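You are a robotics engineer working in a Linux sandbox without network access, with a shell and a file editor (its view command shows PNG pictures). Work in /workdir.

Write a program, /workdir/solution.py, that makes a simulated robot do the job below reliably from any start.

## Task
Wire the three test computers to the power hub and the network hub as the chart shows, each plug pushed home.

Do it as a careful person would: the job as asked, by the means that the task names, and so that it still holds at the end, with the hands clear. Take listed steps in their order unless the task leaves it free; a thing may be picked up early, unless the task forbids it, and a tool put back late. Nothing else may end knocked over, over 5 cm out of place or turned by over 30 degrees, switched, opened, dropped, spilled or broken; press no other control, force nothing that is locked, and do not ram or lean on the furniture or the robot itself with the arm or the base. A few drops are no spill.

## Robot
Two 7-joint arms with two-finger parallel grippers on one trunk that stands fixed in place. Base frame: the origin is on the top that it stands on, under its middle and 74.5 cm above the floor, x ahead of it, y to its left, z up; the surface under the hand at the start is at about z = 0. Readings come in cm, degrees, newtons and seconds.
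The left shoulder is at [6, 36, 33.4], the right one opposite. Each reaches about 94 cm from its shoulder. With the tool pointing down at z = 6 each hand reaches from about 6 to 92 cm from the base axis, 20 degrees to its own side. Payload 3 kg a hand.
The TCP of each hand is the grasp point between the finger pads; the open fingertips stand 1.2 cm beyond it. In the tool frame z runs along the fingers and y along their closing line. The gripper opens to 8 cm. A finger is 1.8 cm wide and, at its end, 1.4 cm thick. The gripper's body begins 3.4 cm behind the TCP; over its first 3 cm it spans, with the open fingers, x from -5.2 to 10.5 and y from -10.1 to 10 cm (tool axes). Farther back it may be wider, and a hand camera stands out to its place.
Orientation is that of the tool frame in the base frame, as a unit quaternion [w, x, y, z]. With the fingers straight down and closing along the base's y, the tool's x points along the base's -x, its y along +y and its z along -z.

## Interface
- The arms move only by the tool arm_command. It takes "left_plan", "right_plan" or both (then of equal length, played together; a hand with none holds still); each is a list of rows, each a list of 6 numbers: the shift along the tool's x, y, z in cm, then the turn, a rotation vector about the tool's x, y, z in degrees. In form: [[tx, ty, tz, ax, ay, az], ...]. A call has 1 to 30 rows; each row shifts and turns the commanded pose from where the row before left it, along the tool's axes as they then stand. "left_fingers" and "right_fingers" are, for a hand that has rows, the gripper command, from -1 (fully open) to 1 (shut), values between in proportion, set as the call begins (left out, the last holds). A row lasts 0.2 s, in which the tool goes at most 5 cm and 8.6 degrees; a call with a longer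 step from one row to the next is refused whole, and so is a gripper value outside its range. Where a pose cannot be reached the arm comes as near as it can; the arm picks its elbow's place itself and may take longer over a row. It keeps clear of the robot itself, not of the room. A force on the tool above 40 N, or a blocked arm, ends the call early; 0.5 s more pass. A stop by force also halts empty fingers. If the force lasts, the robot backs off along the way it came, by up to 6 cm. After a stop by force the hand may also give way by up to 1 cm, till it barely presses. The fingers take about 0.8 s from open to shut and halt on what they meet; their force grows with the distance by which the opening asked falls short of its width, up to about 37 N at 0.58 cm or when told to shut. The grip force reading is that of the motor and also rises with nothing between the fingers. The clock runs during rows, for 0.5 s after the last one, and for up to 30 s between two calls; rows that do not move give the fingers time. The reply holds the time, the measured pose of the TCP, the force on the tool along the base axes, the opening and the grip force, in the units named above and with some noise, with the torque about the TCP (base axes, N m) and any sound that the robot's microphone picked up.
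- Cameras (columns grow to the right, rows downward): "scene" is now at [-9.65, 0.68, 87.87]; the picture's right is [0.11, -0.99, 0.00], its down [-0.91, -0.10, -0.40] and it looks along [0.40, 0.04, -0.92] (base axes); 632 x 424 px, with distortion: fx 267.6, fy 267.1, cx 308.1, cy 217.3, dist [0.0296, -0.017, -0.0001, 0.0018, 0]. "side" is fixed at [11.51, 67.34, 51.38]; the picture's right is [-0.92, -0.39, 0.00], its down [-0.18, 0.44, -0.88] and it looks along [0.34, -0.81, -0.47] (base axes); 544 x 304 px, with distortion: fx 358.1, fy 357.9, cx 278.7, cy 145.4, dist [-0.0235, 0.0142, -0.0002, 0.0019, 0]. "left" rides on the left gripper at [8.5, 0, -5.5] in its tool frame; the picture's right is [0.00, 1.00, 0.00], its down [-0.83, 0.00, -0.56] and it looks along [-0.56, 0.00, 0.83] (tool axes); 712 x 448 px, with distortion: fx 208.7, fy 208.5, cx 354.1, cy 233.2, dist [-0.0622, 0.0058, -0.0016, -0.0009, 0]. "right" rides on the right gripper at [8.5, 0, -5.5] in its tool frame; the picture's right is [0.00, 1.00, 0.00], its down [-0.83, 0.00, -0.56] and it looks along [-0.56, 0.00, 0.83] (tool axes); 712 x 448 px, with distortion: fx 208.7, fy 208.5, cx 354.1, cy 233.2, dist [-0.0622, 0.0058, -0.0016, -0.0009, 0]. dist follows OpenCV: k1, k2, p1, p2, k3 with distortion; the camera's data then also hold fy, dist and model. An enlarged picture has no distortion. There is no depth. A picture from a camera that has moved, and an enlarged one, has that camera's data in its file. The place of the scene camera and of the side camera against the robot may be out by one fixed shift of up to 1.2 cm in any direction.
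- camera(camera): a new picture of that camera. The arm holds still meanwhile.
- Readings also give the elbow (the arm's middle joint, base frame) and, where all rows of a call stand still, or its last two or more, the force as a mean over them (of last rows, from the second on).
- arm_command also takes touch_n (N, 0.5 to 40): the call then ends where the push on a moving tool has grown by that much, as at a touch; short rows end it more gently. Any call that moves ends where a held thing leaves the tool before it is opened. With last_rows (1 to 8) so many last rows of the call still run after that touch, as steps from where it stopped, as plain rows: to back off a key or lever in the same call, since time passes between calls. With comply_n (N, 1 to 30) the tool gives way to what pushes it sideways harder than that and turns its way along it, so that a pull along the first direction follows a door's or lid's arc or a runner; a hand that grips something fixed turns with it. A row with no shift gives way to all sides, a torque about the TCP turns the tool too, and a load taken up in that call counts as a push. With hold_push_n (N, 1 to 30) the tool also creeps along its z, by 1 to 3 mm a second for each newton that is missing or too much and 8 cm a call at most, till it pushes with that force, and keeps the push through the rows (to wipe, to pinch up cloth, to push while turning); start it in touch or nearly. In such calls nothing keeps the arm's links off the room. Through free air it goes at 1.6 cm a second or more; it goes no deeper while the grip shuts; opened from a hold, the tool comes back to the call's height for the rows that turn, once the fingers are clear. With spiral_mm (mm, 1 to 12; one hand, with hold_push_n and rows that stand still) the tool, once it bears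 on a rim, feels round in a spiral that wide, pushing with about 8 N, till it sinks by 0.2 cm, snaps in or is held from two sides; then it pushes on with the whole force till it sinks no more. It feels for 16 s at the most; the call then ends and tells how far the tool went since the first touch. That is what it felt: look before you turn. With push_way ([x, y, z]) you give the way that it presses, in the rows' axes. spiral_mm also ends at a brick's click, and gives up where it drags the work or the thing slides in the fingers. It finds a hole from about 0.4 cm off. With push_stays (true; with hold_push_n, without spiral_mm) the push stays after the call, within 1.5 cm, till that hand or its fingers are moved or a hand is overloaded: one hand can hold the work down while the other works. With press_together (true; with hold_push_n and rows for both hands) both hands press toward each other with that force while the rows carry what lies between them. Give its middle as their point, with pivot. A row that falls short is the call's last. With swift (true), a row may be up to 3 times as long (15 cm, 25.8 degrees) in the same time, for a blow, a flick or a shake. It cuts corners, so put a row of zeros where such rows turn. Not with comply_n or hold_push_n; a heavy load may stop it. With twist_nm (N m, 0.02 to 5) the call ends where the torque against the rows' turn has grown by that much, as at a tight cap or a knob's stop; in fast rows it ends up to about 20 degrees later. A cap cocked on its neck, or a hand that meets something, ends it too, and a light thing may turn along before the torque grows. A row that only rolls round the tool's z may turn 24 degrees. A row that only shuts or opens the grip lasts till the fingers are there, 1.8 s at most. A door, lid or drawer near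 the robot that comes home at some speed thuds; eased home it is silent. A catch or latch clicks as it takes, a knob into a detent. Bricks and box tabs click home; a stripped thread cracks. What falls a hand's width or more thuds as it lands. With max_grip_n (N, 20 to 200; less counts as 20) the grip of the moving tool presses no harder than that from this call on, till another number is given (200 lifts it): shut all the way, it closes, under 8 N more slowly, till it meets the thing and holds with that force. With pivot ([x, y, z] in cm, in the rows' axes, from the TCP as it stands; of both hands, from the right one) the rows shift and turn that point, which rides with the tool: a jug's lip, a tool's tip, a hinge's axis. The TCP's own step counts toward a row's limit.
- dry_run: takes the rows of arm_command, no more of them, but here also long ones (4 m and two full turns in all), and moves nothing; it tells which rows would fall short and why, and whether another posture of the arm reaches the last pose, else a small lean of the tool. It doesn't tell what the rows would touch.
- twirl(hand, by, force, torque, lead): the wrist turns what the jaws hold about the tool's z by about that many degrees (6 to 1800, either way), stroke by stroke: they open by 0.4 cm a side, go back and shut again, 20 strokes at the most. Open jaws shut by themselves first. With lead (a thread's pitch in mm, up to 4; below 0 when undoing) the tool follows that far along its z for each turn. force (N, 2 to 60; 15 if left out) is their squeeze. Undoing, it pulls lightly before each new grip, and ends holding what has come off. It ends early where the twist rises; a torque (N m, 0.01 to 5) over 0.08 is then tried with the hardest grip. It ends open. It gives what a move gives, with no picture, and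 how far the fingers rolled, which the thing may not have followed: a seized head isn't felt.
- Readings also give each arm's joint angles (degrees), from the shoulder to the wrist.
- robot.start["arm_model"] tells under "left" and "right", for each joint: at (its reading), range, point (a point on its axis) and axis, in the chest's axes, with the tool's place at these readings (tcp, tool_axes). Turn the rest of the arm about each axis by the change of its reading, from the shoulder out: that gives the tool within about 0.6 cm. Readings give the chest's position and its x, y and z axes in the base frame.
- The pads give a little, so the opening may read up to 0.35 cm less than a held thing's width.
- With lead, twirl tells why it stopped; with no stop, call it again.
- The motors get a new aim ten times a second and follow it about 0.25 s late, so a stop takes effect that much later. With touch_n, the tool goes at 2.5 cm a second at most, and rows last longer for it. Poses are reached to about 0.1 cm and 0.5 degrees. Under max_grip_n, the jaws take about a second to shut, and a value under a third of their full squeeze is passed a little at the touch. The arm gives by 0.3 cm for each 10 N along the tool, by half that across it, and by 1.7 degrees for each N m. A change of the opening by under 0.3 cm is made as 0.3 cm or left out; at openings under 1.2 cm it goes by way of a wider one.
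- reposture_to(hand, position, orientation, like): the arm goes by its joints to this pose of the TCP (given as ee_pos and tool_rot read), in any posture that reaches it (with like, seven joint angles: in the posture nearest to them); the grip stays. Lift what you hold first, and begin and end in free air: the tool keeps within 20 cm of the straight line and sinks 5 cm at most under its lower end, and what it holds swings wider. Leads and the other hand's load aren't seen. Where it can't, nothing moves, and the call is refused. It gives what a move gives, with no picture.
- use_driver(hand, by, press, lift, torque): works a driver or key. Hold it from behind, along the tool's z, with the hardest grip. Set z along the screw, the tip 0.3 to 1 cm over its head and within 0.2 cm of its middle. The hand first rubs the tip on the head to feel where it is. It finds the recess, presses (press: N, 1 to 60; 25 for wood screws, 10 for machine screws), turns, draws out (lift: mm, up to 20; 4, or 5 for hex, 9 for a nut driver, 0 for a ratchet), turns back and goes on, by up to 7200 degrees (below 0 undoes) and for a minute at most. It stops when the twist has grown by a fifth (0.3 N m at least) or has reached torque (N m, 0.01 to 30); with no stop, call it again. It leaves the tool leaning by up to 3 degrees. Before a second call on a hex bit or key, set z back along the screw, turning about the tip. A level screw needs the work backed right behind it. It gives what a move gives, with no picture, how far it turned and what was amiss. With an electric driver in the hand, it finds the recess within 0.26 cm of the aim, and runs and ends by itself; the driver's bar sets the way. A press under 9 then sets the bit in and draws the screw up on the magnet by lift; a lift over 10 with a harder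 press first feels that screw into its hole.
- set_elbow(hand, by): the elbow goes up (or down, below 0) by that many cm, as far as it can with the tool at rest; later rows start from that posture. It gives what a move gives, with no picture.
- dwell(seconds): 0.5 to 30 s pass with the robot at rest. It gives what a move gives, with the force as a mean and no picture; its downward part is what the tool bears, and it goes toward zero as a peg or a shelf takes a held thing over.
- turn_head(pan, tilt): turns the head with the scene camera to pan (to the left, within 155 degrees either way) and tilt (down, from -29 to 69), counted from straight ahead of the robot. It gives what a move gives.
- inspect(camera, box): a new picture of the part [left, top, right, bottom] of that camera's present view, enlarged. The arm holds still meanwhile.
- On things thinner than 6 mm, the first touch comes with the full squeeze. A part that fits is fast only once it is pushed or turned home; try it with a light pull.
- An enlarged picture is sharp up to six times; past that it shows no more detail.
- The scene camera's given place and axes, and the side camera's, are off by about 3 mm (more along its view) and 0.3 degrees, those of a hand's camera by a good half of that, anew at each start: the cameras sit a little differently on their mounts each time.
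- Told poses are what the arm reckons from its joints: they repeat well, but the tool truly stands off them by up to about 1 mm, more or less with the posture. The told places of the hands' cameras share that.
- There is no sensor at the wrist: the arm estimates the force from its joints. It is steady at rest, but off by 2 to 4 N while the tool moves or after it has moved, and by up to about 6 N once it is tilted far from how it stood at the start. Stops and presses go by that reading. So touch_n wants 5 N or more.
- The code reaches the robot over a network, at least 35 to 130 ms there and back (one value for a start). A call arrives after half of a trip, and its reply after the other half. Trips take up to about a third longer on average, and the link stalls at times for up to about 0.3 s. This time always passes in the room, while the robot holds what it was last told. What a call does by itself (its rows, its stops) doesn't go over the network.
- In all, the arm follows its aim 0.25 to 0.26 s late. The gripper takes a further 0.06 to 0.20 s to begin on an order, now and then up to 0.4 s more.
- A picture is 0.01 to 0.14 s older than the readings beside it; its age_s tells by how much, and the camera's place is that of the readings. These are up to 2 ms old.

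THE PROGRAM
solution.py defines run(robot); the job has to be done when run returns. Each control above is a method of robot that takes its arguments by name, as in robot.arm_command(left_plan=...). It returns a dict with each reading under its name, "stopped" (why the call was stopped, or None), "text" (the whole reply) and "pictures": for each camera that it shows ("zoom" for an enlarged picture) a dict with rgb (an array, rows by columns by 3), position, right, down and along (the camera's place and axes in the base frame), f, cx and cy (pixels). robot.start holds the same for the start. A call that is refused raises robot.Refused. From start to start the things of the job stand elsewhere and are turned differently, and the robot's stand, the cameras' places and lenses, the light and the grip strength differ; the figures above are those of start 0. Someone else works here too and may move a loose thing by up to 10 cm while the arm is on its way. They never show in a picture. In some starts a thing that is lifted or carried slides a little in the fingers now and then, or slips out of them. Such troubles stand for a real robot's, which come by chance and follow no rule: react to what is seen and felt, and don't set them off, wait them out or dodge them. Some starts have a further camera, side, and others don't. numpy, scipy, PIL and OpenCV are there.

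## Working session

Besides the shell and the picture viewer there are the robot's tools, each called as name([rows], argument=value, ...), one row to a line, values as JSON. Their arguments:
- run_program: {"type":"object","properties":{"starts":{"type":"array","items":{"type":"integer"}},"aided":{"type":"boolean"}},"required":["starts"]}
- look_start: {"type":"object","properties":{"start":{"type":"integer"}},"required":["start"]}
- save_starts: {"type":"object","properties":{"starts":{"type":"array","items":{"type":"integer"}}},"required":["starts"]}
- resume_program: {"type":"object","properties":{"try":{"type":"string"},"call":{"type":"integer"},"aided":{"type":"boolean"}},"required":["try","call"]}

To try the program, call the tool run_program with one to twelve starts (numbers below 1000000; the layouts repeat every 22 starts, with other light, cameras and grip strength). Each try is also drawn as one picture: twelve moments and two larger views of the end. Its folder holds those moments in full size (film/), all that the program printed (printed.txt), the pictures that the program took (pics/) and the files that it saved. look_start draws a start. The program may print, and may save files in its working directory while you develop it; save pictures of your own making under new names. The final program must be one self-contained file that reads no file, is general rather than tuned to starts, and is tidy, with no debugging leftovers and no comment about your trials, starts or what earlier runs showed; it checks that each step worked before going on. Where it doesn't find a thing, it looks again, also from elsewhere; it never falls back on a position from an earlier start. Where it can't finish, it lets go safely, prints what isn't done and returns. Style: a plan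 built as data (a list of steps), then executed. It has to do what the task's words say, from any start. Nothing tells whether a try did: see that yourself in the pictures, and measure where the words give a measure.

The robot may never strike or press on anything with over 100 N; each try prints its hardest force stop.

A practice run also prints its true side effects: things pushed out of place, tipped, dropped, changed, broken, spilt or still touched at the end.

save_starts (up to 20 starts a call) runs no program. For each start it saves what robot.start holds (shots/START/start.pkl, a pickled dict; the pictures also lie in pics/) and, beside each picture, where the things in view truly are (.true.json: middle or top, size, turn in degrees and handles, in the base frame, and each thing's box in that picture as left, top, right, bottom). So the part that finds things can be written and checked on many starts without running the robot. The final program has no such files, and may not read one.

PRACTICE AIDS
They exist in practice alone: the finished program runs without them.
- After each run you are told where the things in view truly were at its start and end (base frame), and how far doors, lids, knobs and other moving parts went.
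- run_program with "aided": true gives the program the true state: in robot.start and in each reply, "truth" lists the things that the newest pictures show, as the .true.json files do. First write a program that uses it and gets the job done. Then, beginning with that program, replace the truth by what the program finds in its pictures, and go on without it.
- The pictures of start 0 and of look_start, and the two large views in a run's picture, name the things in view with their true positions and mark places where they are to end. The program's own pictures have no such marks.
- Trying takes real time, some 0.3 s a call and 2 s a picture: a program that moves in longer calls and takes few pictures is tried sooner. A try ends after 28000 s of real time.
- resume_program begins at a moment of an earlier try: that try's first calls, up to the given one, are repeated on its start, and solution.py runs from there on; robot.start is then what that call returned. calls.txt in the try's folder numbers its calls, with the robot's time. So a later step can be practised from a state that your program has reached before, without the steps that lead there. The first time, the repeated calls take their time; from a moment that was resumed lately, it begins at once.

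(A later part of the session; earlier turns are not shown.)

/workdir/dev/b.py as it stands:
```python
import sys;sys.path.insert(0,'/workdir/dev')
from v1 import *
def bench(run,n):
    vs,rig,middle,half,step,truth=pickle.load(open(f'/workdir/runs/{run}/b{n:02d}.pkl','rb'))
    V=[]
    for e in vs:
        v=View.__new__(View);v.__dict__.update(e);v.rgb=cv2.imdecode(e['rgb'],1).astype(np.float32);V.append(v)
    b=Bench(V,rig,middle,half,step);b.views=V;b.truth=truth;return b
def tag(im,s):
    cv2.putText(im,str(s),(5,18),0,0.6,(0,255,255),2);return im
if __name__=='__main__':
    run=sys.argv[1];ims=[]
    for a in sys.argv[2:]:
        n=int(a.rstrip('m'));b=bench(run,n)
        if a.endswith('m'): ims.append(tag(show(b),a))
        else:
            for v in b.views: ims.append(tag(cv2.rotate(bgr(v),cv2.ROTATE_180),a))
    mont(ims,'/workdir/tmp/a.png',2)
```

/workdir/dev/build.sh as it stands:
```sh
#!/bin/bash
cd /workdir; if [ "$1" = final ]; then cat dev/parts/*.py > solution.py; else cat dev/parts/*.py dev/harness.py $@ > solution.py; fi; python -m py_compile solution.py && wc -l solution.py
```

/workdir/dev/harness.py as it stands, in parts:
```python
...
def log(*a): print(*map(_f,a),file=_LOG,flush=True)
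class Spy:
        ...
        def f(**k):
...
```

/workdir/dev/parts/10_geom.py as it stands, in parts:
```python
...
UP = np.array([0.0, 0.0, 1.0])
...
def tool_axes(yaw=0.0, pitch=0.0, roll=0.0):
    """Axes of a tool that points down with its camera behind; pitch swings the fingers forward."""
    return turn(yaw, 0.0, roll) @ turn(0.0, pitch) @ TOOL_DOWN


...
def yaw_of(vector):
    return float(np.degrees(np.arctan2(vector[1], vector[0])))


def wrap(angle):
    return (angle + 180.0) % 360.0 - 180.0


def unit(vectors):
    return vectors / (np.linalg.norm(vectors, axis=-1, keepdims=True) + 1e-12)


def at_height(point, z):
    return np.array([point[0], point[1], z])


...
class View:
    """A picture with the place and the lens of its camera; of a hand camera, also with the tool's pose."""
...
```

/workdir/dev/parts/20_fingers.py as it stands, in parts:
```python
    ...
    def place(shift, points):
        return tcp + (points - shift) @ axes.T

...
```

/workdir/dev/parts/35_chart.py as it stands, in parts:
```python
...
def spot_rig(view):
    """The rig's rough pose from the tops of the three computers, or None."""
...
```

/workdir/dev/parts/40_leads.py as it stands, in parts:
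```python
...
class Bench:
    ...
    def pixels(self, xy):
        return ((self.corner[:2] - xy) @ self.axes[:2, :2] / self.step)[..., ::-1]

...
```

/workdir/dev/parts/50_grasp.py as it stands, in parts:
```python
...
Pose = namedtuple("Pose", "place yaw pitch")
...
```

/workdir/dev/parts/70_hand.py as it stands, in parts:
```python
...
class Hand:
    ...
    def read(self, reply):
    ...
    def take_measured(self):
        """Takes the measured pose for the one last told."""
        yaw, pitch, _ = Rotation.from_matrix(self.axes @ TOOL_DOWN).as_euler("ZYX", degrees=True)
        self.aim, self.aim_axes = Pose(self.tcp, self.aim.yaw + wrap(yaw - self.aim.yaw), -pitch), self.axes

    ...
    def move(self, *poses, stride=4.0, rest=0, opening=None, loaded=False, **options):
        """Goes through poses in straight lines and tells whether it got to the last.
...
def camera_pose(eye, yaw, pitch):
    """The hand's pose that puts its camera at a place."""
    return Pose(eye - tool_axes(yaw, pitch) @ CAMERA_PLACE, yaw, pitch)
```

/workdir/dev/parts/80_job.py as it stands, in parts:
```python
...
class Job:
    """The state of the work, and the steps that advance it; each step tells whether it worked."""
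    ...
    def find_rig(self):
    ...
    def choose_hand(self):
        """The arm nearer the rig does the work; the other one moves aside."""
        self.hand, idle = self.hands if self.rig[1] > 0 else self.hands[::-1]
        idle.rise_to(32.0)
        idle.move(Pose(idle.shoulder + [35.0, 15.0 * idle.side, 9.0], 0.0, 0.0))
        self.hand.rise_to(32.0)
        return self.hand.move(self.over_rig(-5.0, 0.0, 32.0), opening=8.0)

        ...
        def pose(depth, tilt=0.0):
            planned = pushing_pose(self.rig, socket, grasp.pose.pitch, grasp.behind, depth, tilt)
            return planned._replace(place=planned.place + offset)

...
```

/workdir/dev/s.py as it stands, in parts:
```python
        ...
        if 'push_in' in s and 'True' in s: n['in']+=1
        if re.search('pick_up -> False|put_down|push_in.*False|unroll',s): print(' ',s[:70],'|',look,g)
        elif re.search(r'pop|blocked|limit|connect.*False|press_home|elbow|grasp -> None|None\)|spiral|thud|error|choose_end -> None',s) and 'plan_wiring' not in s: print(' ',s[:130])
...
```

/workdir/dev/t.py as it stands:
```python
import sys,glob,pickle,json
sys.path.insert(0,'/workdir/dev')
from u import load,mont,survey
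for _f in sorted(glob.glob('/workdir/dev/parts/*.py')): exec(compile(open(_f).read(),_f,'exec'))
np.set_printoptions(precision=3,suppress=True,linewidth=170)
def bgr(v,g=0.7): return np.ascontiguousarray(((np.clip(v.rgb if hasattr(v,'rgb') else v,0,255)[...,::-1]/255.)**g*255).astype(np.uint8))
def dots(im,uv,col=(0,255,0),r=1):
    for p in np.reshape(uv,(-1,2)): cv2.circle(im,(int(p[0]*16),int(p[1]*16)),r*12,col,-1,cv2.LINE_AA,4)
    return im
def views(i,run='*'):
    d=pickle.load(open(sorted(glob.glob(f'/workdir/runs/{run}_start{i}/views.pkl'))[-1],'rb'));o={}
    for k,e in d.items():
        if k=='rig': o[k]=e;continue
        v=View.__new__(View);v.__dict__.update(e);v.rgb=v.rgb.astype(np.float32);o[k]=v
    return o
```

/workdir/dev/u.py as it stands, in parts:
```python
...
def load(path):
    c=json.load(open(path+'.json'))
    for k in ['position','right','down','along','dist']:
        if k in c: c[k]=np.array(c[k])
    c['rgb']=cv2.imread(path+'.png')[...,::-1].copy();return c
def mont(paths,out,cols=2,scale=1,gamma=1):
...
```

View /workdir/tmp/a.png

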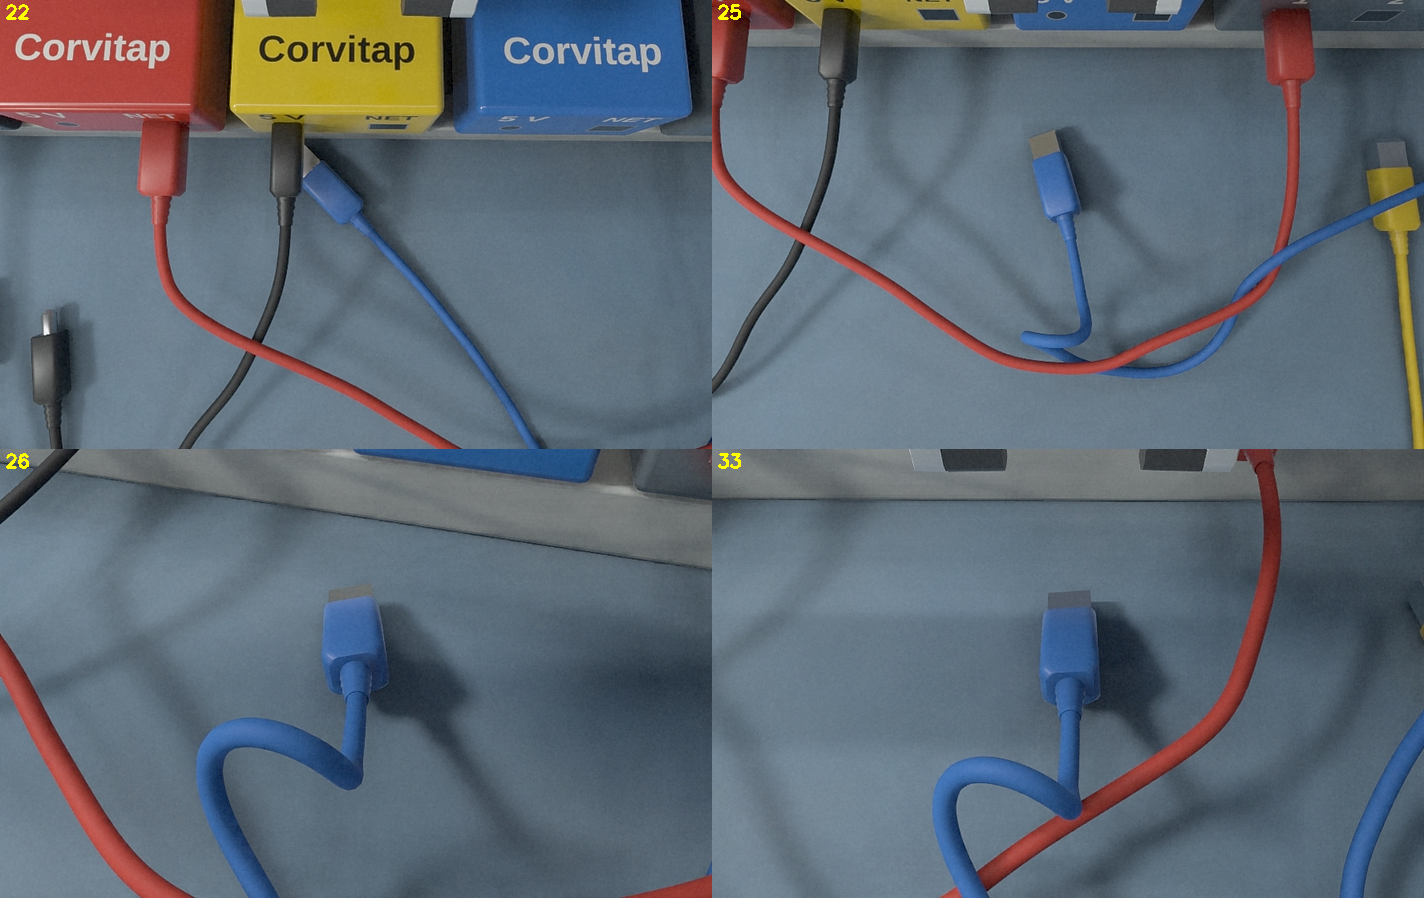

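```bash
cd /workdir && cat > dev/q.py <<'EOF'
import sys,re;sys.path.insert(0,'/workdir/dev')
from b import *
# montage of the surveys of a run: q.py run first count [every]
run=sys.argv[1];first=int(sys.argv[2]);count=int(sys.argv[3])
L=open(f'/workdir/runs/{run}/log.txt').read().split('\n')
S=[];cur=None
for l in L:
    m=re.search(r'#(\d+) loose_leads B(\d+)',l)
    if m and (not S or S[-1][0]!=int(m[2])): S.append([int(m[2]),'#'+m[1],None])
    m=re.search(r'chosen <(\w+) \w+ \[\s*([-\d.]+)\s+([-\d.]+)\s*\] y(\S+).*G\(.* b(\S+)',l)
    if m and S: S[-1][2]=(float(m[2]),float(m[3]));S[-1][1]+=' b'+m[5]
    for k,t in (('pick_up -> False',' miss'),('put_down',' put'),('pop',' POP')):
        if k in l and S and 'seats' not in l: S[-1][1]+=t
    m=re.search('push_in (.*) -> (\w)',l)
    if m: S[-1][1]+=' '+m[1].replace('NETWORK','N').replace('POWER','P')+('' if m[2]=='T' else ' FAIL')
ims=[]
for n,t,xy in S[first:first+count]:
    b=bench(run,n);rgb=b.rgb.copy()
    im=np.clip(rgb*np.array([95,125,150]),0,255).astype(np.uint8)[...,::-1].copy();im[~b.seen]=30
    if xy: cv2.circle(im,tuple(b.pixels(np.array(xy)).astype(int)),26,(0,255,0),1,cv2.LINE_AA)
    im=cv2.resize(im[25:335,90:770],None,fx=.68,fy=.68,interpolation=cv2.INTER_AREA)
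    cv2.putText(im,f'B{n} {t}',(4,im.shape[0]-6),0,0.45,(255,255,255),1,cv2.LINE_AA);ims.append(im)
mont(ims,'/workdir/tmp/a.png',3);print(len(S))
EOF
python dev/q.py 013_start4 0 18 2>/dev/null
```

```text
68
```

View /workdir/tmp/a.png

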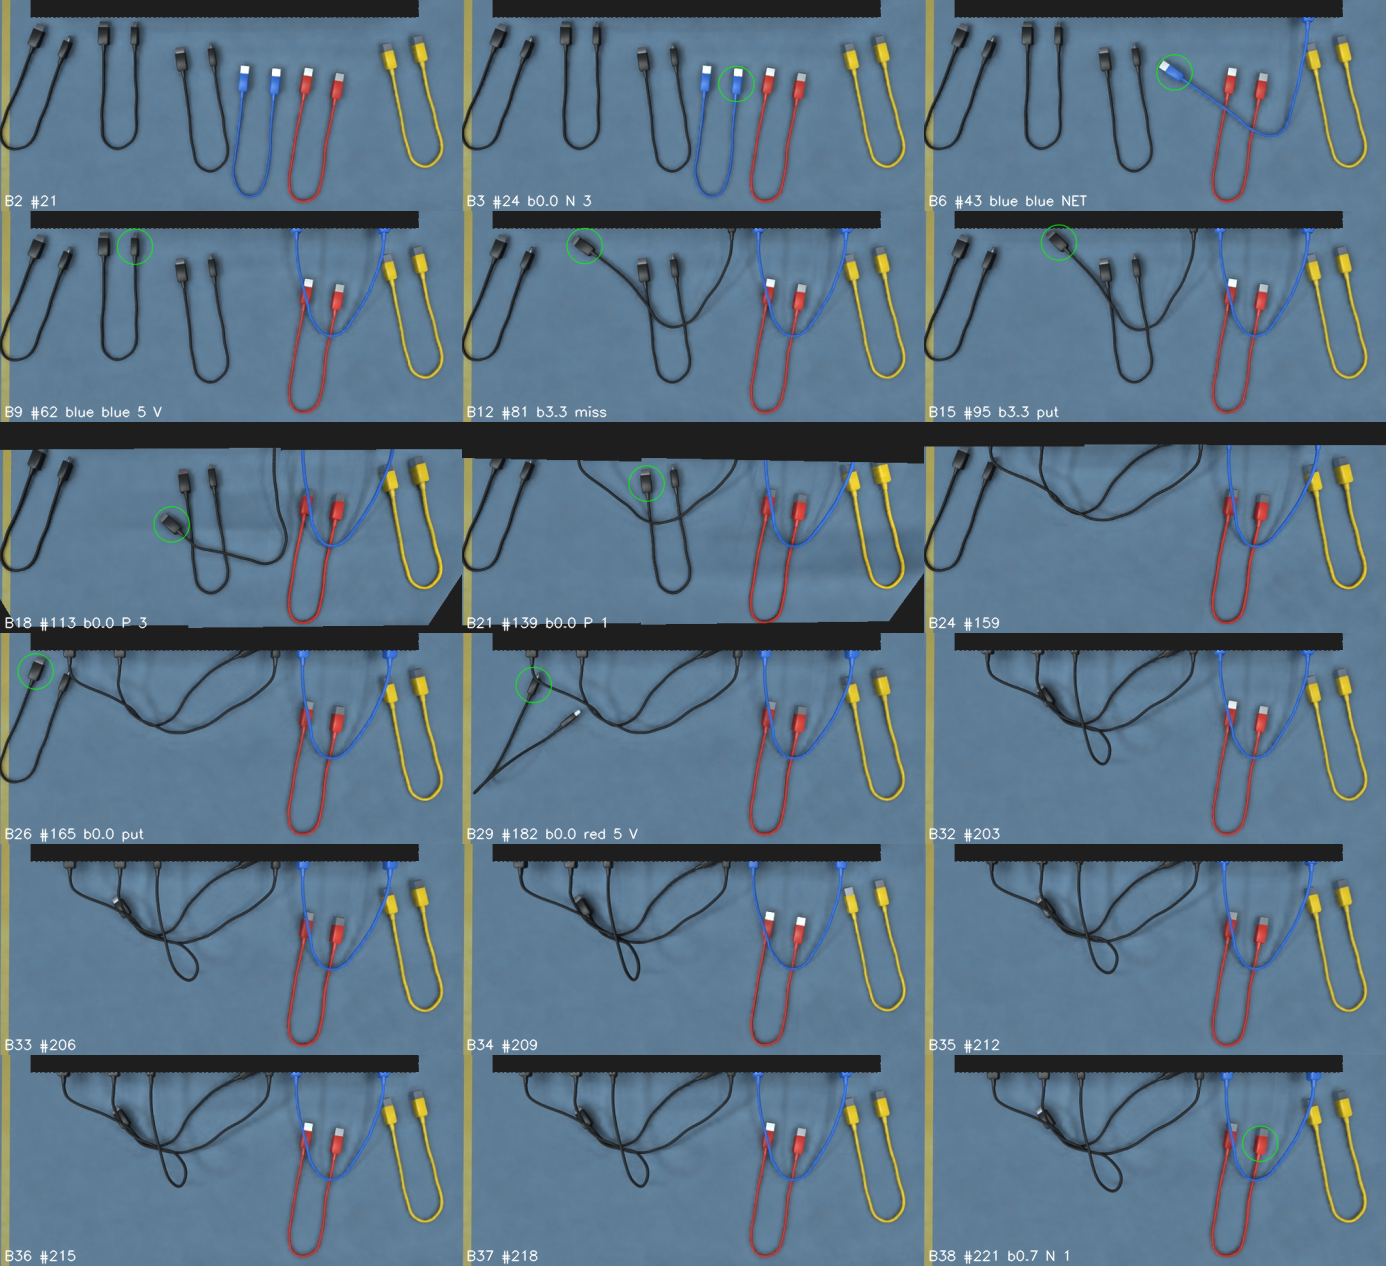

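```bash
cd /workdir && cat > dev/exp5.py <<'EOF'

def run(robot):
    robot=Spy(robot);job=Job(robot);job.find_rig();job.choose_hand();h=job.hand
    def rep(t):
        az=yaw_of(h.tcp-20.7*h.axes[:,2]-h.shoulder)
        log(t,np.round(h.tcp),'az%.0f'%az,np.round(h.joints),np.round(_S['elbow']),h.stopped and h.stopped[:30])
    def reset(j3):
        h.move(Pose(np.array([36.,-14,22]),0,-10))
        b=yaw_of(h.tcp-20.7*h.axes[:,2]-h.shoulder);x,y,z,w=map(float,Rotation.from_matrix(h.aim_axes).as_quat())
        h.read(robot.reposture_to(hand='right',position=h.aim.place.tolist(),orientation=[w,x,y,z],like=[float(b-j3),h.joints[1],float(j3),h.joints[3],0.,h.joints[5],float(b)]));h.take_measured();rep('reset%d'%j3)
    for j3 in (0,25,-25):
        reset(j3)
        for p in (-10,0,6,12,18,18,18,0):
            h.move(Pose(np.array([34.,-18,8.5]),0,p),stride=2);rep('  p%d'%p)
    reset(0)
    for y,p in ((-30,-20),(-30,-10),(-30,-4),(-30,0),(-30,-20),(0,20),(20,20),(0,-25)):
        h.move(Pose(np.array([34.,y,8.5]),0,p),stride=2);rep('  y%d p%d'%(y,p))
    reset(0)
    for yaw in (30,60,90,130,0,-40,-80,0):
        h.move(Pose(np.array([30.,-8,9.]),yaw,10),stride=2);rep('  yaw%d'%(yaw))
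    h.read(robot.set_elbow(hand='right',by=15));rep('up')
    h.move(Pose(np.array([36.,-14,22]),0,-10));rep('back')
EOF
dev/build.sh dev/exp5.py
```

```text
1416 solution.py
```

run_program(starts=[0])

```text
start 0: the program ran to its end; ended at 105 s after 54 calls; force stops 0; side effects: none; picture: runs/014_start0/film.png
truly, at the start (base frame, cm): power lead middle [22.8, 20.4, 0.3]; flat power plug middle [32.9, 19.6, 0.5], turned -108.0 degrees; round power plug middle [31.5, 15.2, 0.6], turned -108.0 degrees; power lead middle [21.8, 5.9, 0.3]; flat power plug middle [32.1, 8.2, 0.5], turned -85.0 degrees; round power plug middle [31.1, 4.7, 0.6], turned -81.0 degrees; power lead middle [24.3, -2.3, 0.3]; flat power plug middle [33.9, -0.8, 0.5], turned -91.0 degrees; round power plug middle [34.3, -4.4, 0.6], turned -91.0 degrees; red patch lead middle [22.7, -23.2, 0.3]; red patch plug middle [32.1, -19.0, 0.6], turned -79.0 degrees; red patch plug middle [33.0, -23.5, 0.6], turned -79.0 degrees; yellow patch lead middle [24.0, -30.2, 0.3]; yellow patch plug middle [34.0, -27.5, 0.6], turned -88.0 degrees; yellow patch plug middle [34.1, -32.1, 0.6], turned -88.0 degrees; blue patch lead middle [23.2, -9.1, 0.3]
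truly, at the end (base frame, cm): power lead middle [22.8, 20.4, 0.3]; flat power plug middle [32.9, 19.6, 0.5], turned -108.0 degrees; round power plug middle [31.5, 15.2, 0.6], turned -108.0 degrees; power lead middle [21.8, 5.9, 0.3]; flat power plug middle [32.1, 8.2, 0.5], turned -85.0 degrees; round power plug middle [31.1, 4.7, 0.6], turned -81.0 degrees; power lead middle [24.3, -2.3, 0.3]; flat power plug middle [33.9, -0.8, 0.5], turned -91.0 degrees; round power plug middle [34.3, -4.4, 0.6], turned -91.0 degrees; red patch lead middle [22.7, -23.2, 0.3]; red patch plug middle [32.1, -19.0, 0.6], turned -79.0 degrees; red patch plug middle [33.0, -23.5, 0.6], turned -79.0 degrees; yellow patch lead middle [24.0, -30.2, 0.3]; yellow patch plug middle [34.0, -27.5, 0.6], turned -88.0 degrees; yellow patch plug middle [34.1, -32.1, 0.6], turned -88.0 degrees; blue patch lead middle [23.2, -9.1, 0.3]
```

```bash
cd /workdir && grep -v "^      elbow" runs/014_start0/log.txt | sed 's/\.//g; s/  */ /g; s/None//' | cut -c1-90
```

```text
reset0 [ 36 -14 22] az33 [ 32 -16 2 153 8 52 28] [ 5 -36 66] 
 p-10 [ 34 -18 8] az30 [ 31 1 1 162 12 26 21] [ 14 -31 65] 
 p0 [ 34 -18 8] az33 [ 31 0 1 168 -1 12 34] [ 13 -31 65] 
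 p6 [ 34 -18 9] az35 [ 29 0 -2 169 -28 6 55] [ 14 -32 65] 
 p12 [ 34 -18 8] az37 [ 29 2 -8 165 -73 4 94] [ 15 -32 65] 
 p18 [ 34 -18 9] az40 [ -39 6 61 162 -100 12 119] [ 16 -35 64] 
 p18 [ 34 -18 8] az40 [ -39 6 61 162 -100 12 118] [ 16 -35 64] 
 p18 [ 34 -18 8] az40 [ -39 6 61 162 -100 12 118] [ 16 -35 64] 
 p0 [ 34 -18 8] az33 [ -1 0 33 168 -4 11 36] [ 13 -32 65] 
reset25 [ 36 -14 22] az33 [ 14 -17 20 152 14 53 24] [ 3 -34 66] 
 p-10 [ 34 -18 8] az30 [ 12 2 20 162 11 25 22] [ 14 -31 65] 
 p0 [ 34 -18 8] az33 [ 13 0 20 168 -2 12 34] [ 13 -32 65] 
 p6 [ 34 -18 9] az35 [ 12 1 15 169 -30 6 57] [ 14 -32 65] 
 p12 [ 34 -18 8] az37 [ 13 3 7 165 -76 4 96] [ 15 -33 65] 
 p18 [ 34 -18 8] az40 [ -50 10 71 162 -102 15 119] [ 17 -37 64] 
 p18 [ 34 -18 8] az40 [ -50 10 71 162 -102 15 119] [ 17 -37 64] 
 p18 [ 34 -18 8] az40 [ -50 10 71 162 -102 15 119] [ 17 -37 64] 
 p0 [ 34 -18 8] az33 [ 5 0 26 169 -8 9 39] [ 13 -32 65] 
reset-25 [ 36 -14 22] az33 [ 54 -17 -21 153 -0 51 35] [ 7 -39 66] 
 p-10 [ 34 -18 8] az30 [ 55 1 -22 162 13 26 20] [ 13 -31 65] 
 p0 [ 34 -18 8] az33 [ 55 0 -22 168 -0 13 33] [ 13 -32 65] 
 p6 [ 34 -18 9] az35 [ 53 1 -26 169 -30 6 56] [ 14 -32 65] 
 p12 [ 34 -18 8] az37 [ 53 3 -32 166 -70 3 91] [ 15 -32 65] 
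 p18 [ 34 -18 9] az40 [-36 5 58 162 -99 11 118] [ 16 -35 64] 
 p18 [ 34 -18 9] az40 [-36 5 57 162 -99 11 118] [ 16 -35 64] 
 p18 [ 34 -18 9] az40 [-36 5 57 162 -99 11 118] [ 16 -35 64] 
 p0 [ 34 -18 8] az37 [-37 5 57 164 -78 9 97] [ 16 -35 64] 
reset0 [ 36 -14 22] az33 [ 34 -16 0 153 7 52 29] [ 5 -37 66] 
 y-30 p-20 [ 34 -30 9] az10 [ 23 -1 -13 163 5 37 6] [ 14 -35 65] 
 y-30 p-10 [ 34 -30 9] az11 [ 23 -5 -12 170 2 25 9] [ 12 -36 66] 
 y-30 p-4 [ 34 -30 9] az12 [ 22 -6 -11 173 -2 16 13] [ 11 -36 66] 
 y-30 p0 [ 34 -30 9] az12 [-57 -32 92 169 74 34 -37] [ 4 -17 60] 
 y-30 p-20 [ 34 -30 9] az10 [-73 -34 95 159 51 54 -27] [ 9 -16 59] 
 y0 p20 [34 -0 8] az60 [-45 -46 117 145 71 21 12] [ -7 -13 53] 
 y20 p20 [34 20 8] az70 [-62 -51 128 114 37 31 48] [-1 -8 49] 
 y0 p-25 [34 -0 9] az44 [-88 -28 135 131 45 58 13] [ 11 -16 59] 
 stop#43 the arm was blocked (forearm on something outside); the comm [ 3579 -1311 2113]
reset0 [ 36 -13 21] az34 [ 33 -14 2 152 8 51 29] [ 6 -36 66] 
 yaw30 [30 -8 9] az51 [ 35 4 6 164 -42 3 53] [ 14 -29 64] 
 yaw60 [30 -8 9] az48 [ 8 5 35 166 -17 0 0] [ 14 -30 64] 
 yaw90 [30 -8 9] az45 [-26 11 65 165 -21 4 -31] [ 18 -33 64] 
 yaw130 [30 -8 9] az44 [-38 21 73 160 -34 18 -64] [ 21 -38 62] 
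 yaw0 [30 -8 9] az54 [ 46 3 -2 162 -43 10 86] [ 13 -29 64] 
 yaw-40 [30 -8 9] az55 [ 48 3 0 160 -31 19 118] [ 13 -29 64] 
 yaw-80 [30 -8 9] az53 [130 17 -72 157 21 28 119] [ 4 -22 63] 
 yaw0 [30 -8 9] az54 [122 9 -68 165 -1 6 56] [ 8 -25 64] 
up [30 -8 9] az54 [122 9 -68 165 -1 6 56] [ 8 -25 64] 
back [ 36 -14 22] az33 [ 151 34 -117 150 39 64 4] [ -3 -22 62] 
```

```bash
cd /workdir && grep -A1 "stop#43" runs/014_start0/log.txt | cut -c1-100; cat dev/kin.py; cat > tmp/c.py <<'EOF'
import sys;sys.path.insert(0,'/workdir/dev')
from b import *
for i in range(22):
    s=pickle.load(open(f'shots/{i}/start.pkl','rb'));rig=spot_rig(View(s['pictures']['scene']))
    T=json.load(open(f'shots/{i}/pics/000_scene.true.json'));T=T if isinstance(T,list) else T['things']
    o=[]
    for e in T:
        if 'plug' in e['name']: o.append('%s%.0f/%.0f/%.0f'%(e['name'][0].upper() if 'power' in e['name'] else e['name'][0],rig[0]-e['centre'][0],e['centre'][1]-rig[1],wrap(e['yaw']+90)))
    print(i,'x%.0f y%.0f'%tuple(rig[:2]),s['arm_model']['right']['point'][0][:2],' '.join(o))
EOF
python tmp/c.py
```

```text
      stop#43 the arm was blocked (forearm on something outside); the comm [ 35.79 -13.11  21.13]
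      elbow (11.70 -43.31 64.72)
import pickle,numpy as np,sys
sys.path.insert(0,'/workdir/dev')
from base import *
from scipy.optimize import least_squares
s=pickle.load(open('/workdir/shots/0/start.pkl','rb'))
def fk(h,q):
    m=s['arm_model'][h];R=np.eye(3);t=np.array([0,0,33.38]);pts=[]
    for a,p,qi,q0 in zip(m['axis'],m['point'],q,m['at']):
        a=np.array(a)/np.linalg.norm(a);p=np.array(p);pts.append(R@p+t)
        r=Rot.from_rotvec(a*np.radians(qi-q0)).as_matrix()
        t=t+R@(p-r@p);R=R@r
    return R@np.array(m['tcp'])+t,R@np.array(m['tool_axes']).T,np.array(pts)
def ik(h,p,R,q0,q3=None):
    lo,hi=np.array(s['arm_model'][h]['range']).T
    def res(q):
        a,b,_=fk(h,q)
        return np.r_[a-p,Rot.from_matrix(b@R.T).as_rotvec()*30,0.002*(q-q0)]
    r=least_squares(res,np.clip(q0,lo+1,hi-1),bounds=(lo,hi))
    return r.x,np.linalg.norm(r.fun[:6])
if __name__=='__main__':
    np.set_printoptions(precision=1,suppress=True,linewidth=200)
    print(fk('right',[15.4, 13.6, 10.9, 157.5, -16.3, 9.4, 41.9]))
    q0=np.array([0,10,0,160,0,10,0.])
    for pitch in (0,-10,-20,-30):
      for z in (1.4,5,10,20):
        out=[]
        for r in np.arange(34,10,-1.):
            q,e=ik('right',np.array([6+r,-36,z]),tool(0,pitch),q0)
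            if e>0.1:break
            out=(r,q)
        print(pitch,z,out)
0 x40 y-7 [6.0, -36.0] F7/27/-18 R9/22/-18 F8/15/5 R9/12/9 F6/6/-1 R6/3/-1 r8/-12/11 r7/-16/11 y6/-20/2 y6/-25/2
1 x46 y-12 [6.0, -36.0] F14/26/25 R14/22/32 F5/21/-9 R6/16/-9 F10/9/-27 R12/5/-30 r6/-13/9 r5/-18/9 y13/-23/2 y12/-28/2
2 x40 y-7 [6.0, -36.0] F7/31/-22 R8/27/-22 F7/20/11 R6/15/11 F10/8/21 R9/4/20 r5/-11/-11 r6/-16/-11 y5/-26/-17 y7/-31/-17
3 x41 y-7 [6.0, -36.0] F6/28/-13 R7/24/-13 F13/19/13 R10/15/12 F12/6/-25 R14/2/-28 r6/-11/11 r6/-15/11 y4/-27/-5 y4/-32/-5
4 x47 y-12 [6.0, -36.0] F6/28/-21 R7/24/-21 F5/18/-1 R5/14/-1 F9/7/8 R8/2/8 r12/-12/-9 r13/-16/-9 y9/-24/14 y7/-28/14
5 x42 y-8 [6.0, -36.0] F19/25/16 R18/20/16 F6/22/-17 R7/18/-17 F9/10/-23 R10/5/-23 r16/1/2 r16/-4/2 y4/-23/-44 y6/-26/46
6 x46 y-7 [6.0, -36.0] F9/27/4 R8/22/4 F11/16/-11 R11/11/-11 F9/7/10 R10/2/7 r10/-13/-28 r13/-17/-28 y10/-25/23 y9/-29/23
7 x46 y-12 [6.0, -36.0] F8/28/-31 R10/24/-31 F14/15/-29 R16/12/-27 F6/15/-10 R6/10/-10 r12/-12/-13 r13/-16/-13 y12/-22/6 y11/-27/6
8 x42 y-6 [6.0, -36.0] F2/32/5 R2/27/5 F13/15/-7 R13/10/-7 F6/-2/3 R6/-6/2 r8/-11/-4 r8/-16/-4 y12/-21/34 y9/-25/34
9 x45 y-12 [6.0, -36.0] F12/24/-29 R14/20/-29 F5/17/5 R5/12/5 F7/8/-2 R7/4/-2 r6/-13/-31 r8/-16/-32 y6/-27/10 y6/-32/9
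10 x42 y-7 [6.0, -36.0] F5/28/-23 R7/24/-23 F9/15/19 R8/11/19 F6/1/-4 R6/-4/-4 r13/-14/-13 r14/-18/-13 y2/-28/6 y1/-33/6
11 x40 y-7 [6.0, -36.0] F8/27/32 R5/23/32 F13/13/-13 R14/9/-13 F8/6/-13 R9/2/-13 r11/-13/-41 r14/-16/-46 y8/-24/28 y6/-29/28
12 x46 y-31 [6.0, -36.0] F9/26/23 R6/22/22 F11/14/-28 R13/10/-27 F5/7/-4 R6/2/-4 r5/-15/-6 r5/-19/-6 y19/-15/4 y18/-20/4
13 x45 y-12 [6.0, -36.0] F11/27/27 R9/23/27 F9/16/20 R7/12/20 F7/6/8 R7/2/8 r5/-12/11 r4/-16/11 y12/-23/1 y12/-28/1
14 x40 y-7 [6.0, -36.0] F2/29/-32 R4/25/-32 F6/18/-11 R7/14/-11 F12/6/0 R12/1/0 r11/-13/-23 r13/-17/-23 y1/-26/-29 y3/-30/-29
15 x41 y-8 [6.0, -36.0] F3/31/36 R0/27/36 F16/10/-12 R17/6/-13 F8/8/2 R8/4/2 r10/-10/-10 r10/-14/-10 y4/-26/20 y3/-31/20
16 x46 y-21 [6.0, -36.0] F1/32/38 R-2/28/38 F8/17/12 R8/12/16 F11/8/-14 R11/3/-10 r10/-13/13 r9/-18/13 y20/-20/27 y18/-24/27
17 x42 y-8 [6.0, -36.0] F12/28/-13 R13/24/-13 F13/19/-4 R14/14/-4 F11/8/-12 R12/4/-12 r12/-11/-18 r14/-16/-18 y4/-27/-4 y5/-32/-4
18 x40 y-18 [6.0, -36.0] F8/26/-3 R8/21/-3 F12/14/-16 R13/10/-16 F5/10/29 R4/6/30 r15/-4/-14 r16/-9/-13 y3/-25/36 y-0/-28/36
19 x47 y-12 [6.0, -36.0] F9/28/-20 R11/24/-20 F8/15/-22 R10/11/-22 F12/5/-19 R13/1/-19 r15/-14/15 r14/-18/15 y8/-25/-11 y9/-29/-11
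20 x41 y-7 [6.0, -36.0] F12/26/36 R9/22/36 F11/16/17 R10/11/17 F12/6/5 R12/1/5 r10/-13/-32 r10/-16/-21 y7/-27/5 y6/-31/5
21 x40 y-6 [6.0, -36.0] F7/25/-23 R9/20/-23 F9/15/-21 R10/11/-21 F12/6/-7 R12/1/-7 r6/-14/-15 r5/-16/-1 y7/-27/8 y6/-32/8
```

```bash
cd /workdir && cat > dev/k2.py <<'EOF'
import sys;sys.path.insert(0,'/workdir/dev')
from t import *
S=pickle.load(open('/workdir/shots/0/start.pkl','rb'));M=S['arm_model']['right']
AX=unit(np.array(M['axis']));PT=np.array(M['point']);AT=np.array(M['at']);LO,HI=np.array(M['range']).T
def fk(q):
    R=np.eye(3);t=np.array([0,0,33.38]);P=[];A=[]
    rs=Rotation.from_rotvec(AX*(q-AT)[:,None],degrees=True).as_matrix()
    for a,p,r in zip(AX,PT,rs):
        P.append(R@p+t);A.append(R@a);t=t+R@(p-r@p);R=R@r
    return R@M['tcp']+t,R@np.array(M['tool_axes']).T,np.array(P),np.array(A)
def step(q,pose,it=4):
    for _ in range(it):
        p,R,P,A=fk(q);J=np.vstack([np.cross(A,p-P).T/100,A.T])
        e=np.r_[(pose.place-p)/100,Rotation.from_matrix(tool_axes(pose.yaw,pose.pitch)@R.T).as_rotvec()]
        q=q+np.degrees(J.T@np.linalg.solve(J@J.T+1e-5*np.eye(6),e))
    return q
def go(q,a,b,n=None):
    n=n or int(max(np.linalg.norm(a.place-b.place)/2,abs(a.yaw-b.yaw)/4,abs(a.pitch-b.pitch)/3))+1;Q=[]
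    for k in range(1,n+1):
        q=step(q,Pose(*(x+(y-x)*k/n for x,y in zip(a,b))),2);Q.append(q)
    return step(q,b),np.array(Q)
def P(x,y,z,yaw=0,p=0): return Pose(np.array([x,y,z],float),yaw,p)
def swivel(q):
    _,_,Pt,_=fk(q);s,e,w=Pt[1],Pt[3],Pt[5];n=unit(w-s);u=unit(UP-(UP@n)*n);l=np.cross(u,n)
    return np.degrees(np.arctan2((e-s)@l,(e-s)@u))
if __name__=='__main__':
    np.set_printoptions(precision=0,suppress=True)
    q=np.array([32,-16,2,153,8,52,28.]);a=P(36,-14,22,0,-10)
    for p in (-10,0,6,12,18):
        b=P(34,-18,8.5,0,p);q,_=go(q,a,b);a=b;print(p,q,fk(q)[2][3],round(swivel(q)))
    q=np.array([33,-14,2,152,8,51,29.]);a=P(36,-13,21,0,-10)
    for y in (30,60,90,130,0,-40):
        b=P(30,-8,9,y,10);q,_=go(q,a,b);a=b;print(y,q,fk(q)[2][3],round(swivel(q)))
    q=np.array([-57,-32,92,169,74,34,-37.]);a=P(34,-30,9,0,0);print(swivel(q))
    for y,p in ((-30,-20),(0,20),(20,20),(0,-25)):
        b=P(34,y,8.5,0,p);q,_=go(q,a,b);a=b;print(y,p,q,fk(q)[2][3],round(swivel(q)))
EOF
python dev/k2.py
```

```text
-10 [ 32.   1.   1. 162.  12.  26.  21.] [ 14. -31.  65.] 0
0 [ 32.   0.   1. 168.   0.  12.  33.] [ 13. -32.  65.] 0
6 [ 30.   1.  -3. 169. -29.   6.  56.] [ 14. -32.  65.] 0
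12 [ 30.   3.  -9. 165. -73.   4.  94.] [ 15. -32.  65.] 0
18 [  32.    3.  -10.  161. -102.    6.  123.] [ 15. -32.  64.] 1
30 [ 36.   4.   5. 164. -44.   3.  55.] [ 14. -29.  64.] 0
60 [  7.   5.  36. 166. -18.   0.   1.] [ 15. -30.  64.] -3
90 [-26.  11.  65. 165. -22.   5. -30.] [ 18. -33.  64.] -10
130 [-39.  22.  73. 160. -37.  18. -61.] [ 22. -39.  62.] -21
0 [ 48.   3.  -4. 162. -43.  10.  87.] [ 13. -29.  64.] 0
-40 [ 51.   3.  -3. 160. -31.  19. 118.] [ 13. -28.  64.] 0
32.55609446366498
-30 -20 [-73. -34.  96. 159.  52.  55. -27.] [  9. -16.  59.] 34
0 20 [-42. -51. 114. 144.  77.  27.  10.] [ -9. -13.  51.] 47
20 20 [-52. -66. 115. 111.  61.  42.  35.] [-7. -8. 43.] 57
0 -25 [-70. -42. 116. 129.  60.  71.   5.] [  5. -11.  54.] 37
```

```bash
cd /workdir && cat > tmp/k3.py <<'EOF'
import sys;sys.path.insert(0,'/workdir/dev')
from k2 import *
np.set_printoptions(precision=0,suppress=True)
def closed(pose,sw,sh=np.array([6,-36,33.38])):
    """elbow, j4 distance, j5, j6, j7 for a swivel"""
    T=tool_axes(pose.yaw,pose.pitch);al=T[:,2];fl=pose.place-20.7*al-sh
    out=unit(at_height(fl,0));
    for _ in range(6):
        out=unit(out-(out@al)*al);w=fl-8.8*out;d=np.linalg.norm(w);n=w/d
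        up=unit(UP-n[2]*n);side=np.cos(np.radians(sw))*up+np.sin(np.radians(sw))*np.cross(up,n)
        a=np.clip((32.66**2-39.3**2+d*d)/(2*d),-32.6,32.6);e=a*n+np.sqrt(32.66**2-a*a)*side
        hinge=np.cross(side,n);f=Rotation.from_rotvec(-12.1*hinge,degrees=True).apply(unit(w-e))*1
        out=out+unit(f-(f@al)*al)
    return e+sh,d,np.degrees(np.arccos(f@al)),out
def withsw(pose,sw):
    az=yaw_of(pose.place-[6,-36,0]);q=np.array([az,-10,0,135,0,70,az-pose.yaw]) if sw==0 else np.array([az+90,30,-85,135,40,70,az-pose.yaw-20])
    q=step(q.astype(float),pose,12)
    for _ in range(60):
        p,R,Pt,A=fk(q);J=np.vstack([np.cross(A,p-Pt).T/100,A.T]);n=np.linalg.svd(J)[2][-1]
        s0=swivel(q);g=swivel(q+n*.5)-s0
        if abs(s0-sw)<.3 or sw==0:break
        q=step(q+n*np.clip(.5*(sw-s0)/g,-6,6),pose,2)
    return q
if __name__=='__main__':
  sv=camera_pose(np.array([26.5,-8,45]),0,-25)
  for sw in (20,35,50):
    q0=withsw(sv,sw);print('sw',sw,q0,fk(q0)[2][3])
    for (x,y,yaw,p,sy) in ((34,-18,0,12,-17),(34,-18,30,20,-1),(34,-36,0,12,-29),(34,-36,-40,20,-29),(34,-36,40,20,-9),(28,-36,0,0,-29),(28,-42,0,-15,-29),(24,-30,0,-20,-29),(34,-50,0,12,-53),(34,22,40,12,15),(30,5,-60,12,-13),(30,-10,120,12,-13),(30,-10,-90,12,-13)):
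        path=[sv,camera_pose(np.array([x-1.5,y,21]),0,-25),P(x,y,8.4,yaw,p),P(x,y,1.5,yaw,p),P(x,y,7.4,yaw,p),P(37,sy,7.4,0,p),P(39,sy,5.2,0,p),P(39,sy,9,0,p),sv]
        q=q0;Q=[]
        for a,b in zip(path,path[1:]): q,t=go(q,a,b);Q+=list(t)
        Q=np.array(Q);E=np.array([fk(k)[2][3] for k in Q]);
        print('  ',(x,y,yaw,p,sy),'j1 %.0f..%.0f j3 %.0f..%.0f j4 %.0f j5 %.0f..%.0f j6 %.0f j7 %.0f..%.0f'%(Q[:,0].min(),Q[:,0].max(),Q[:,2].min(),Q[:,2].max(),Q[:,3].max(),Q[:,4].min(),Q[:,4].max(),Q[:,5].min(),Q[:,6].min(),Q[:,6].max()),'ey %.0f..%.0f'%(E[:,1].min(),E[:,1].max()),'sw%.0f'%swivel(q))
EOF
python tmp/k3.py
```

```text
sw 20 [ 172.   25. -139.  131.   27.   93.   23.] [ -1. -29.  65.]
   (34, -18, 0, 12, -17) j1 144..172 j3 -140..-104 j4 169 j5 -111..35 j6 6 j7 10..123 ey -39..-26 sw25
   (34, -18, 30, 20, -1) j1 70..172 j3 -138..-37 j4 175 j5 -29..27 j6 -43 j7 8..63 ey -49..-15 sw-35
   (34, -36, 0, 12, -29) j1 151..336 j3 -307..-139 j4 178 j5 1..126 j6 -4 j7 -89..21 ey -36..-14 sw33
   (34, -36, -40, 20, -29) j1 55..213 j3 -176..-39 j4 183 j5 -24..27 j6 -34 j7 -1..69 ey -39..-20 sw2
   (34, -36, 40, 20, -9) j1 151..277 j3 -248..-139 j4 176 j5 1..224 j6 -89 j7 -183..21 ey -36..-15 sw23
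   (28, -36, 0, 0, -29) j1 128..196 j3 -178..-96 j4 186 j5 7..165 j6 -83 j7 -119..21 ey -43..-29 sw-40
   (28, -42, 0, -15, -29) j1 133..172 j3 -167..-127 j4 177 j5 -41..31 j6 14 j7 -15..21 ey -44..-26 sw27
   (24, -30, 0, -20, -29) j1 121..172 j3 -154..-106 j4 179 j5 -22..40 j6 13 j7 -12..26 ey -43..-23 sw36
   (34, -50, 0, 12, -53) j1 141..178 j3 -183..-140 j4 172 j5 -11..130 j6 -0 j7 -146..25 ey -42..-30 sw17
   (34, 22, 40, 12, 15) j1 170..218 j3 -159..-122 j4 134 j5 -55..28 j6 27 j7 24..94 ey -32..-16 sw13
   (30, 5, -60, 12, -13) j1 170..225 j3 -178..-123 j4 160 j5 -74..28 j6 6 j7 23..152 ey -35..-19 sw7
   (30, -10, 120, 12, -13) j1 151..345 j3 -313..-107 j4 166 j5 -7..53 j6 -7 j7 -92..28 ey -33..-19 sw24
   (30, -10, -90, 12, -13) j1 154..188 j3 -148..-116 j4 163 j5 -84..28 j6 13 j7 20..182 ey -34..-29 sw19
sw 35 [ 153.   35. -125.  130.   35.   99.   14.] [ -4. -23.  62.]
   (34, -18, 0, 12, -17) j1 48..165 j3 -133..-5 j4 170 j5 19..43 j6 -20 j7 1..25 ey -28..-22 sw25
   (34, -18, 30, 20, -1) j1 66..153 j3 -124..-34 j4 176 j5 -29..35 j6 -42 j7 -11..69 ey -50..-14 sw-42
   (34, -36, 0, 12, -29) j1 121..207 j3 -196..-120 j4 176 j5 3..188 j6 -81 j7 -149..12 ey -35..-23 sw-10
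   (34, -36, -40, 20, -29) j1 53..153 j3 -127..-37 j4 182 j5 -21..205 j6 -86 j7 -163..66 ey -35..-21 sw13
   (34, -36, 40, 20, -9) j1 121..231 j3 -197..-120 j4 175 j5 3..373 j6 1 j7 -322..12 ey -39..-23 sw-4
   (28, -36, 0, 0, -29) j1 129..186 j3 -160..-120 j4 187 j5 -34..109 j6 -30 j7 -83..36 ey -46..-23 sw25
   (28, -42, 0, -15, -29) j1 71..154 j3 -143..-47 j4 178 j5 -60..37 j6 19 j7 -30..53 ey -49..-23 sw-25
   (24, -30, 0, -20, -29) j1 56..155 j3 -142..-44 j4 179 j5 -34..45 j6 16 j7 -17..51 ey -47..-22 sw-22
   (34, -50, 0, 12, -53) j1 92..159 j3 -174..-83 j4 172 j5 -13..166 j6 -82 j7 -156..12 ey -55..-23 sw-39
   (34, 22, 40, 12, 15) j1 91..155 j3 -126..-45 j4 132 j5 34..65 j6 32 j7 -13..29 ey -24..-6 sw33
   (30, 5, -60, 12, -13) j1 107..156 j3 -127..-53 j4 156 j5 34..84 j6 15 j7 -22..86 ey -25..-9 sw32
   (30, -10, 120, 12, -13) j1 92..159 j3 -129..-35 j4 164 j5 12..88 j6 7 j7 -147..17 ey -28..-15 sw30
   (30, -10, -90, 12, -13) j1 89..162 j3 -131..-36 j4 158 j5 31..71 j6 4 j7 -14..101 ey -27..-11 sw27
sw 50 [ 142.   47. -120.  128.   42.  107.    6.] [ -6. -18.  58.]
   (34, -18, 0, 12, -17) j1 110..148 j3 -122..-58 j4 163 j5 39..111 j6 29 j7 -34..10 ey -21..-9 sw41
   (34, -18, 30, 20, -1) j1 110..156 j3 -127..-54 j4 164 j5 34..132 j6 12 j7 -83..15 ey -25..-9 sw32
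   (34, -36, 0, 12, -29) j1 -14..143 j3 -120..38 j4 177 j5 18..129 j6 -2 j7 -99..25 ey -33..-17 sw16
   (34, -36, -40, 20, -29) j1 94..152 j3 -123..-51 j4 172 j5 30..130 j6 4 j7 -66..11 ey -23..-8 sw40
   (34, -36, 40, 20, -9) j1 94..219 j3 -184..-89 j4 173 j5 30..376 j6 1 j7 -325..4 ey -42..-17 sw0
   (28, -36, 0, 0, -29) j1 112..235 j3 -208..-98 j4 187 j5 -32..76 j6 -18 j7 -49..39 ey -41..-17 sw-6
   (28, -42, 0, -15, -29) j1 26..143 j3 -127..-27 j4 175 j5 -47..42 j6 12 j7 -36..44 ey -48..-17 sw-12
   (24, -30, 0, -20, -29) j1 81..148 j3 -122..-60 j4 176 j5 34..76 j6 39 j7 -37..10 ey -22..-15 sw41
   (34, -50, 0, 12, -53) j1 6..142 j3 -153..3 j4 176 j5 -39..41 j6 -24 j7 -45..35 ey -51..-17 sw1
   (34, 22, 40, 12, 15) j1 97..145 j3 -121..-60 j4 131 j5 40..82 j6 46 j7 -17..26 ey -19..-5 sw46
   (30, 5, -60, 12, -13) j1 117..143 j3 -119..-68 j4 154 j5 43..99 j6 48 j7 -20..79 ey -17..-8 sw51
   (30, -10, 120, 12, -13) j1 110..154 j3 -125..-52 j4 159 j5 35..93 j6 18 j7 -147..14 ey -24..-12 sw35
   (30, -10, -90, 12, -13) j1 121..147 j3 -120..-67 j4 155 j5 42..98 j6 45 j7 -21..93 ey -18..-8 sw49
```

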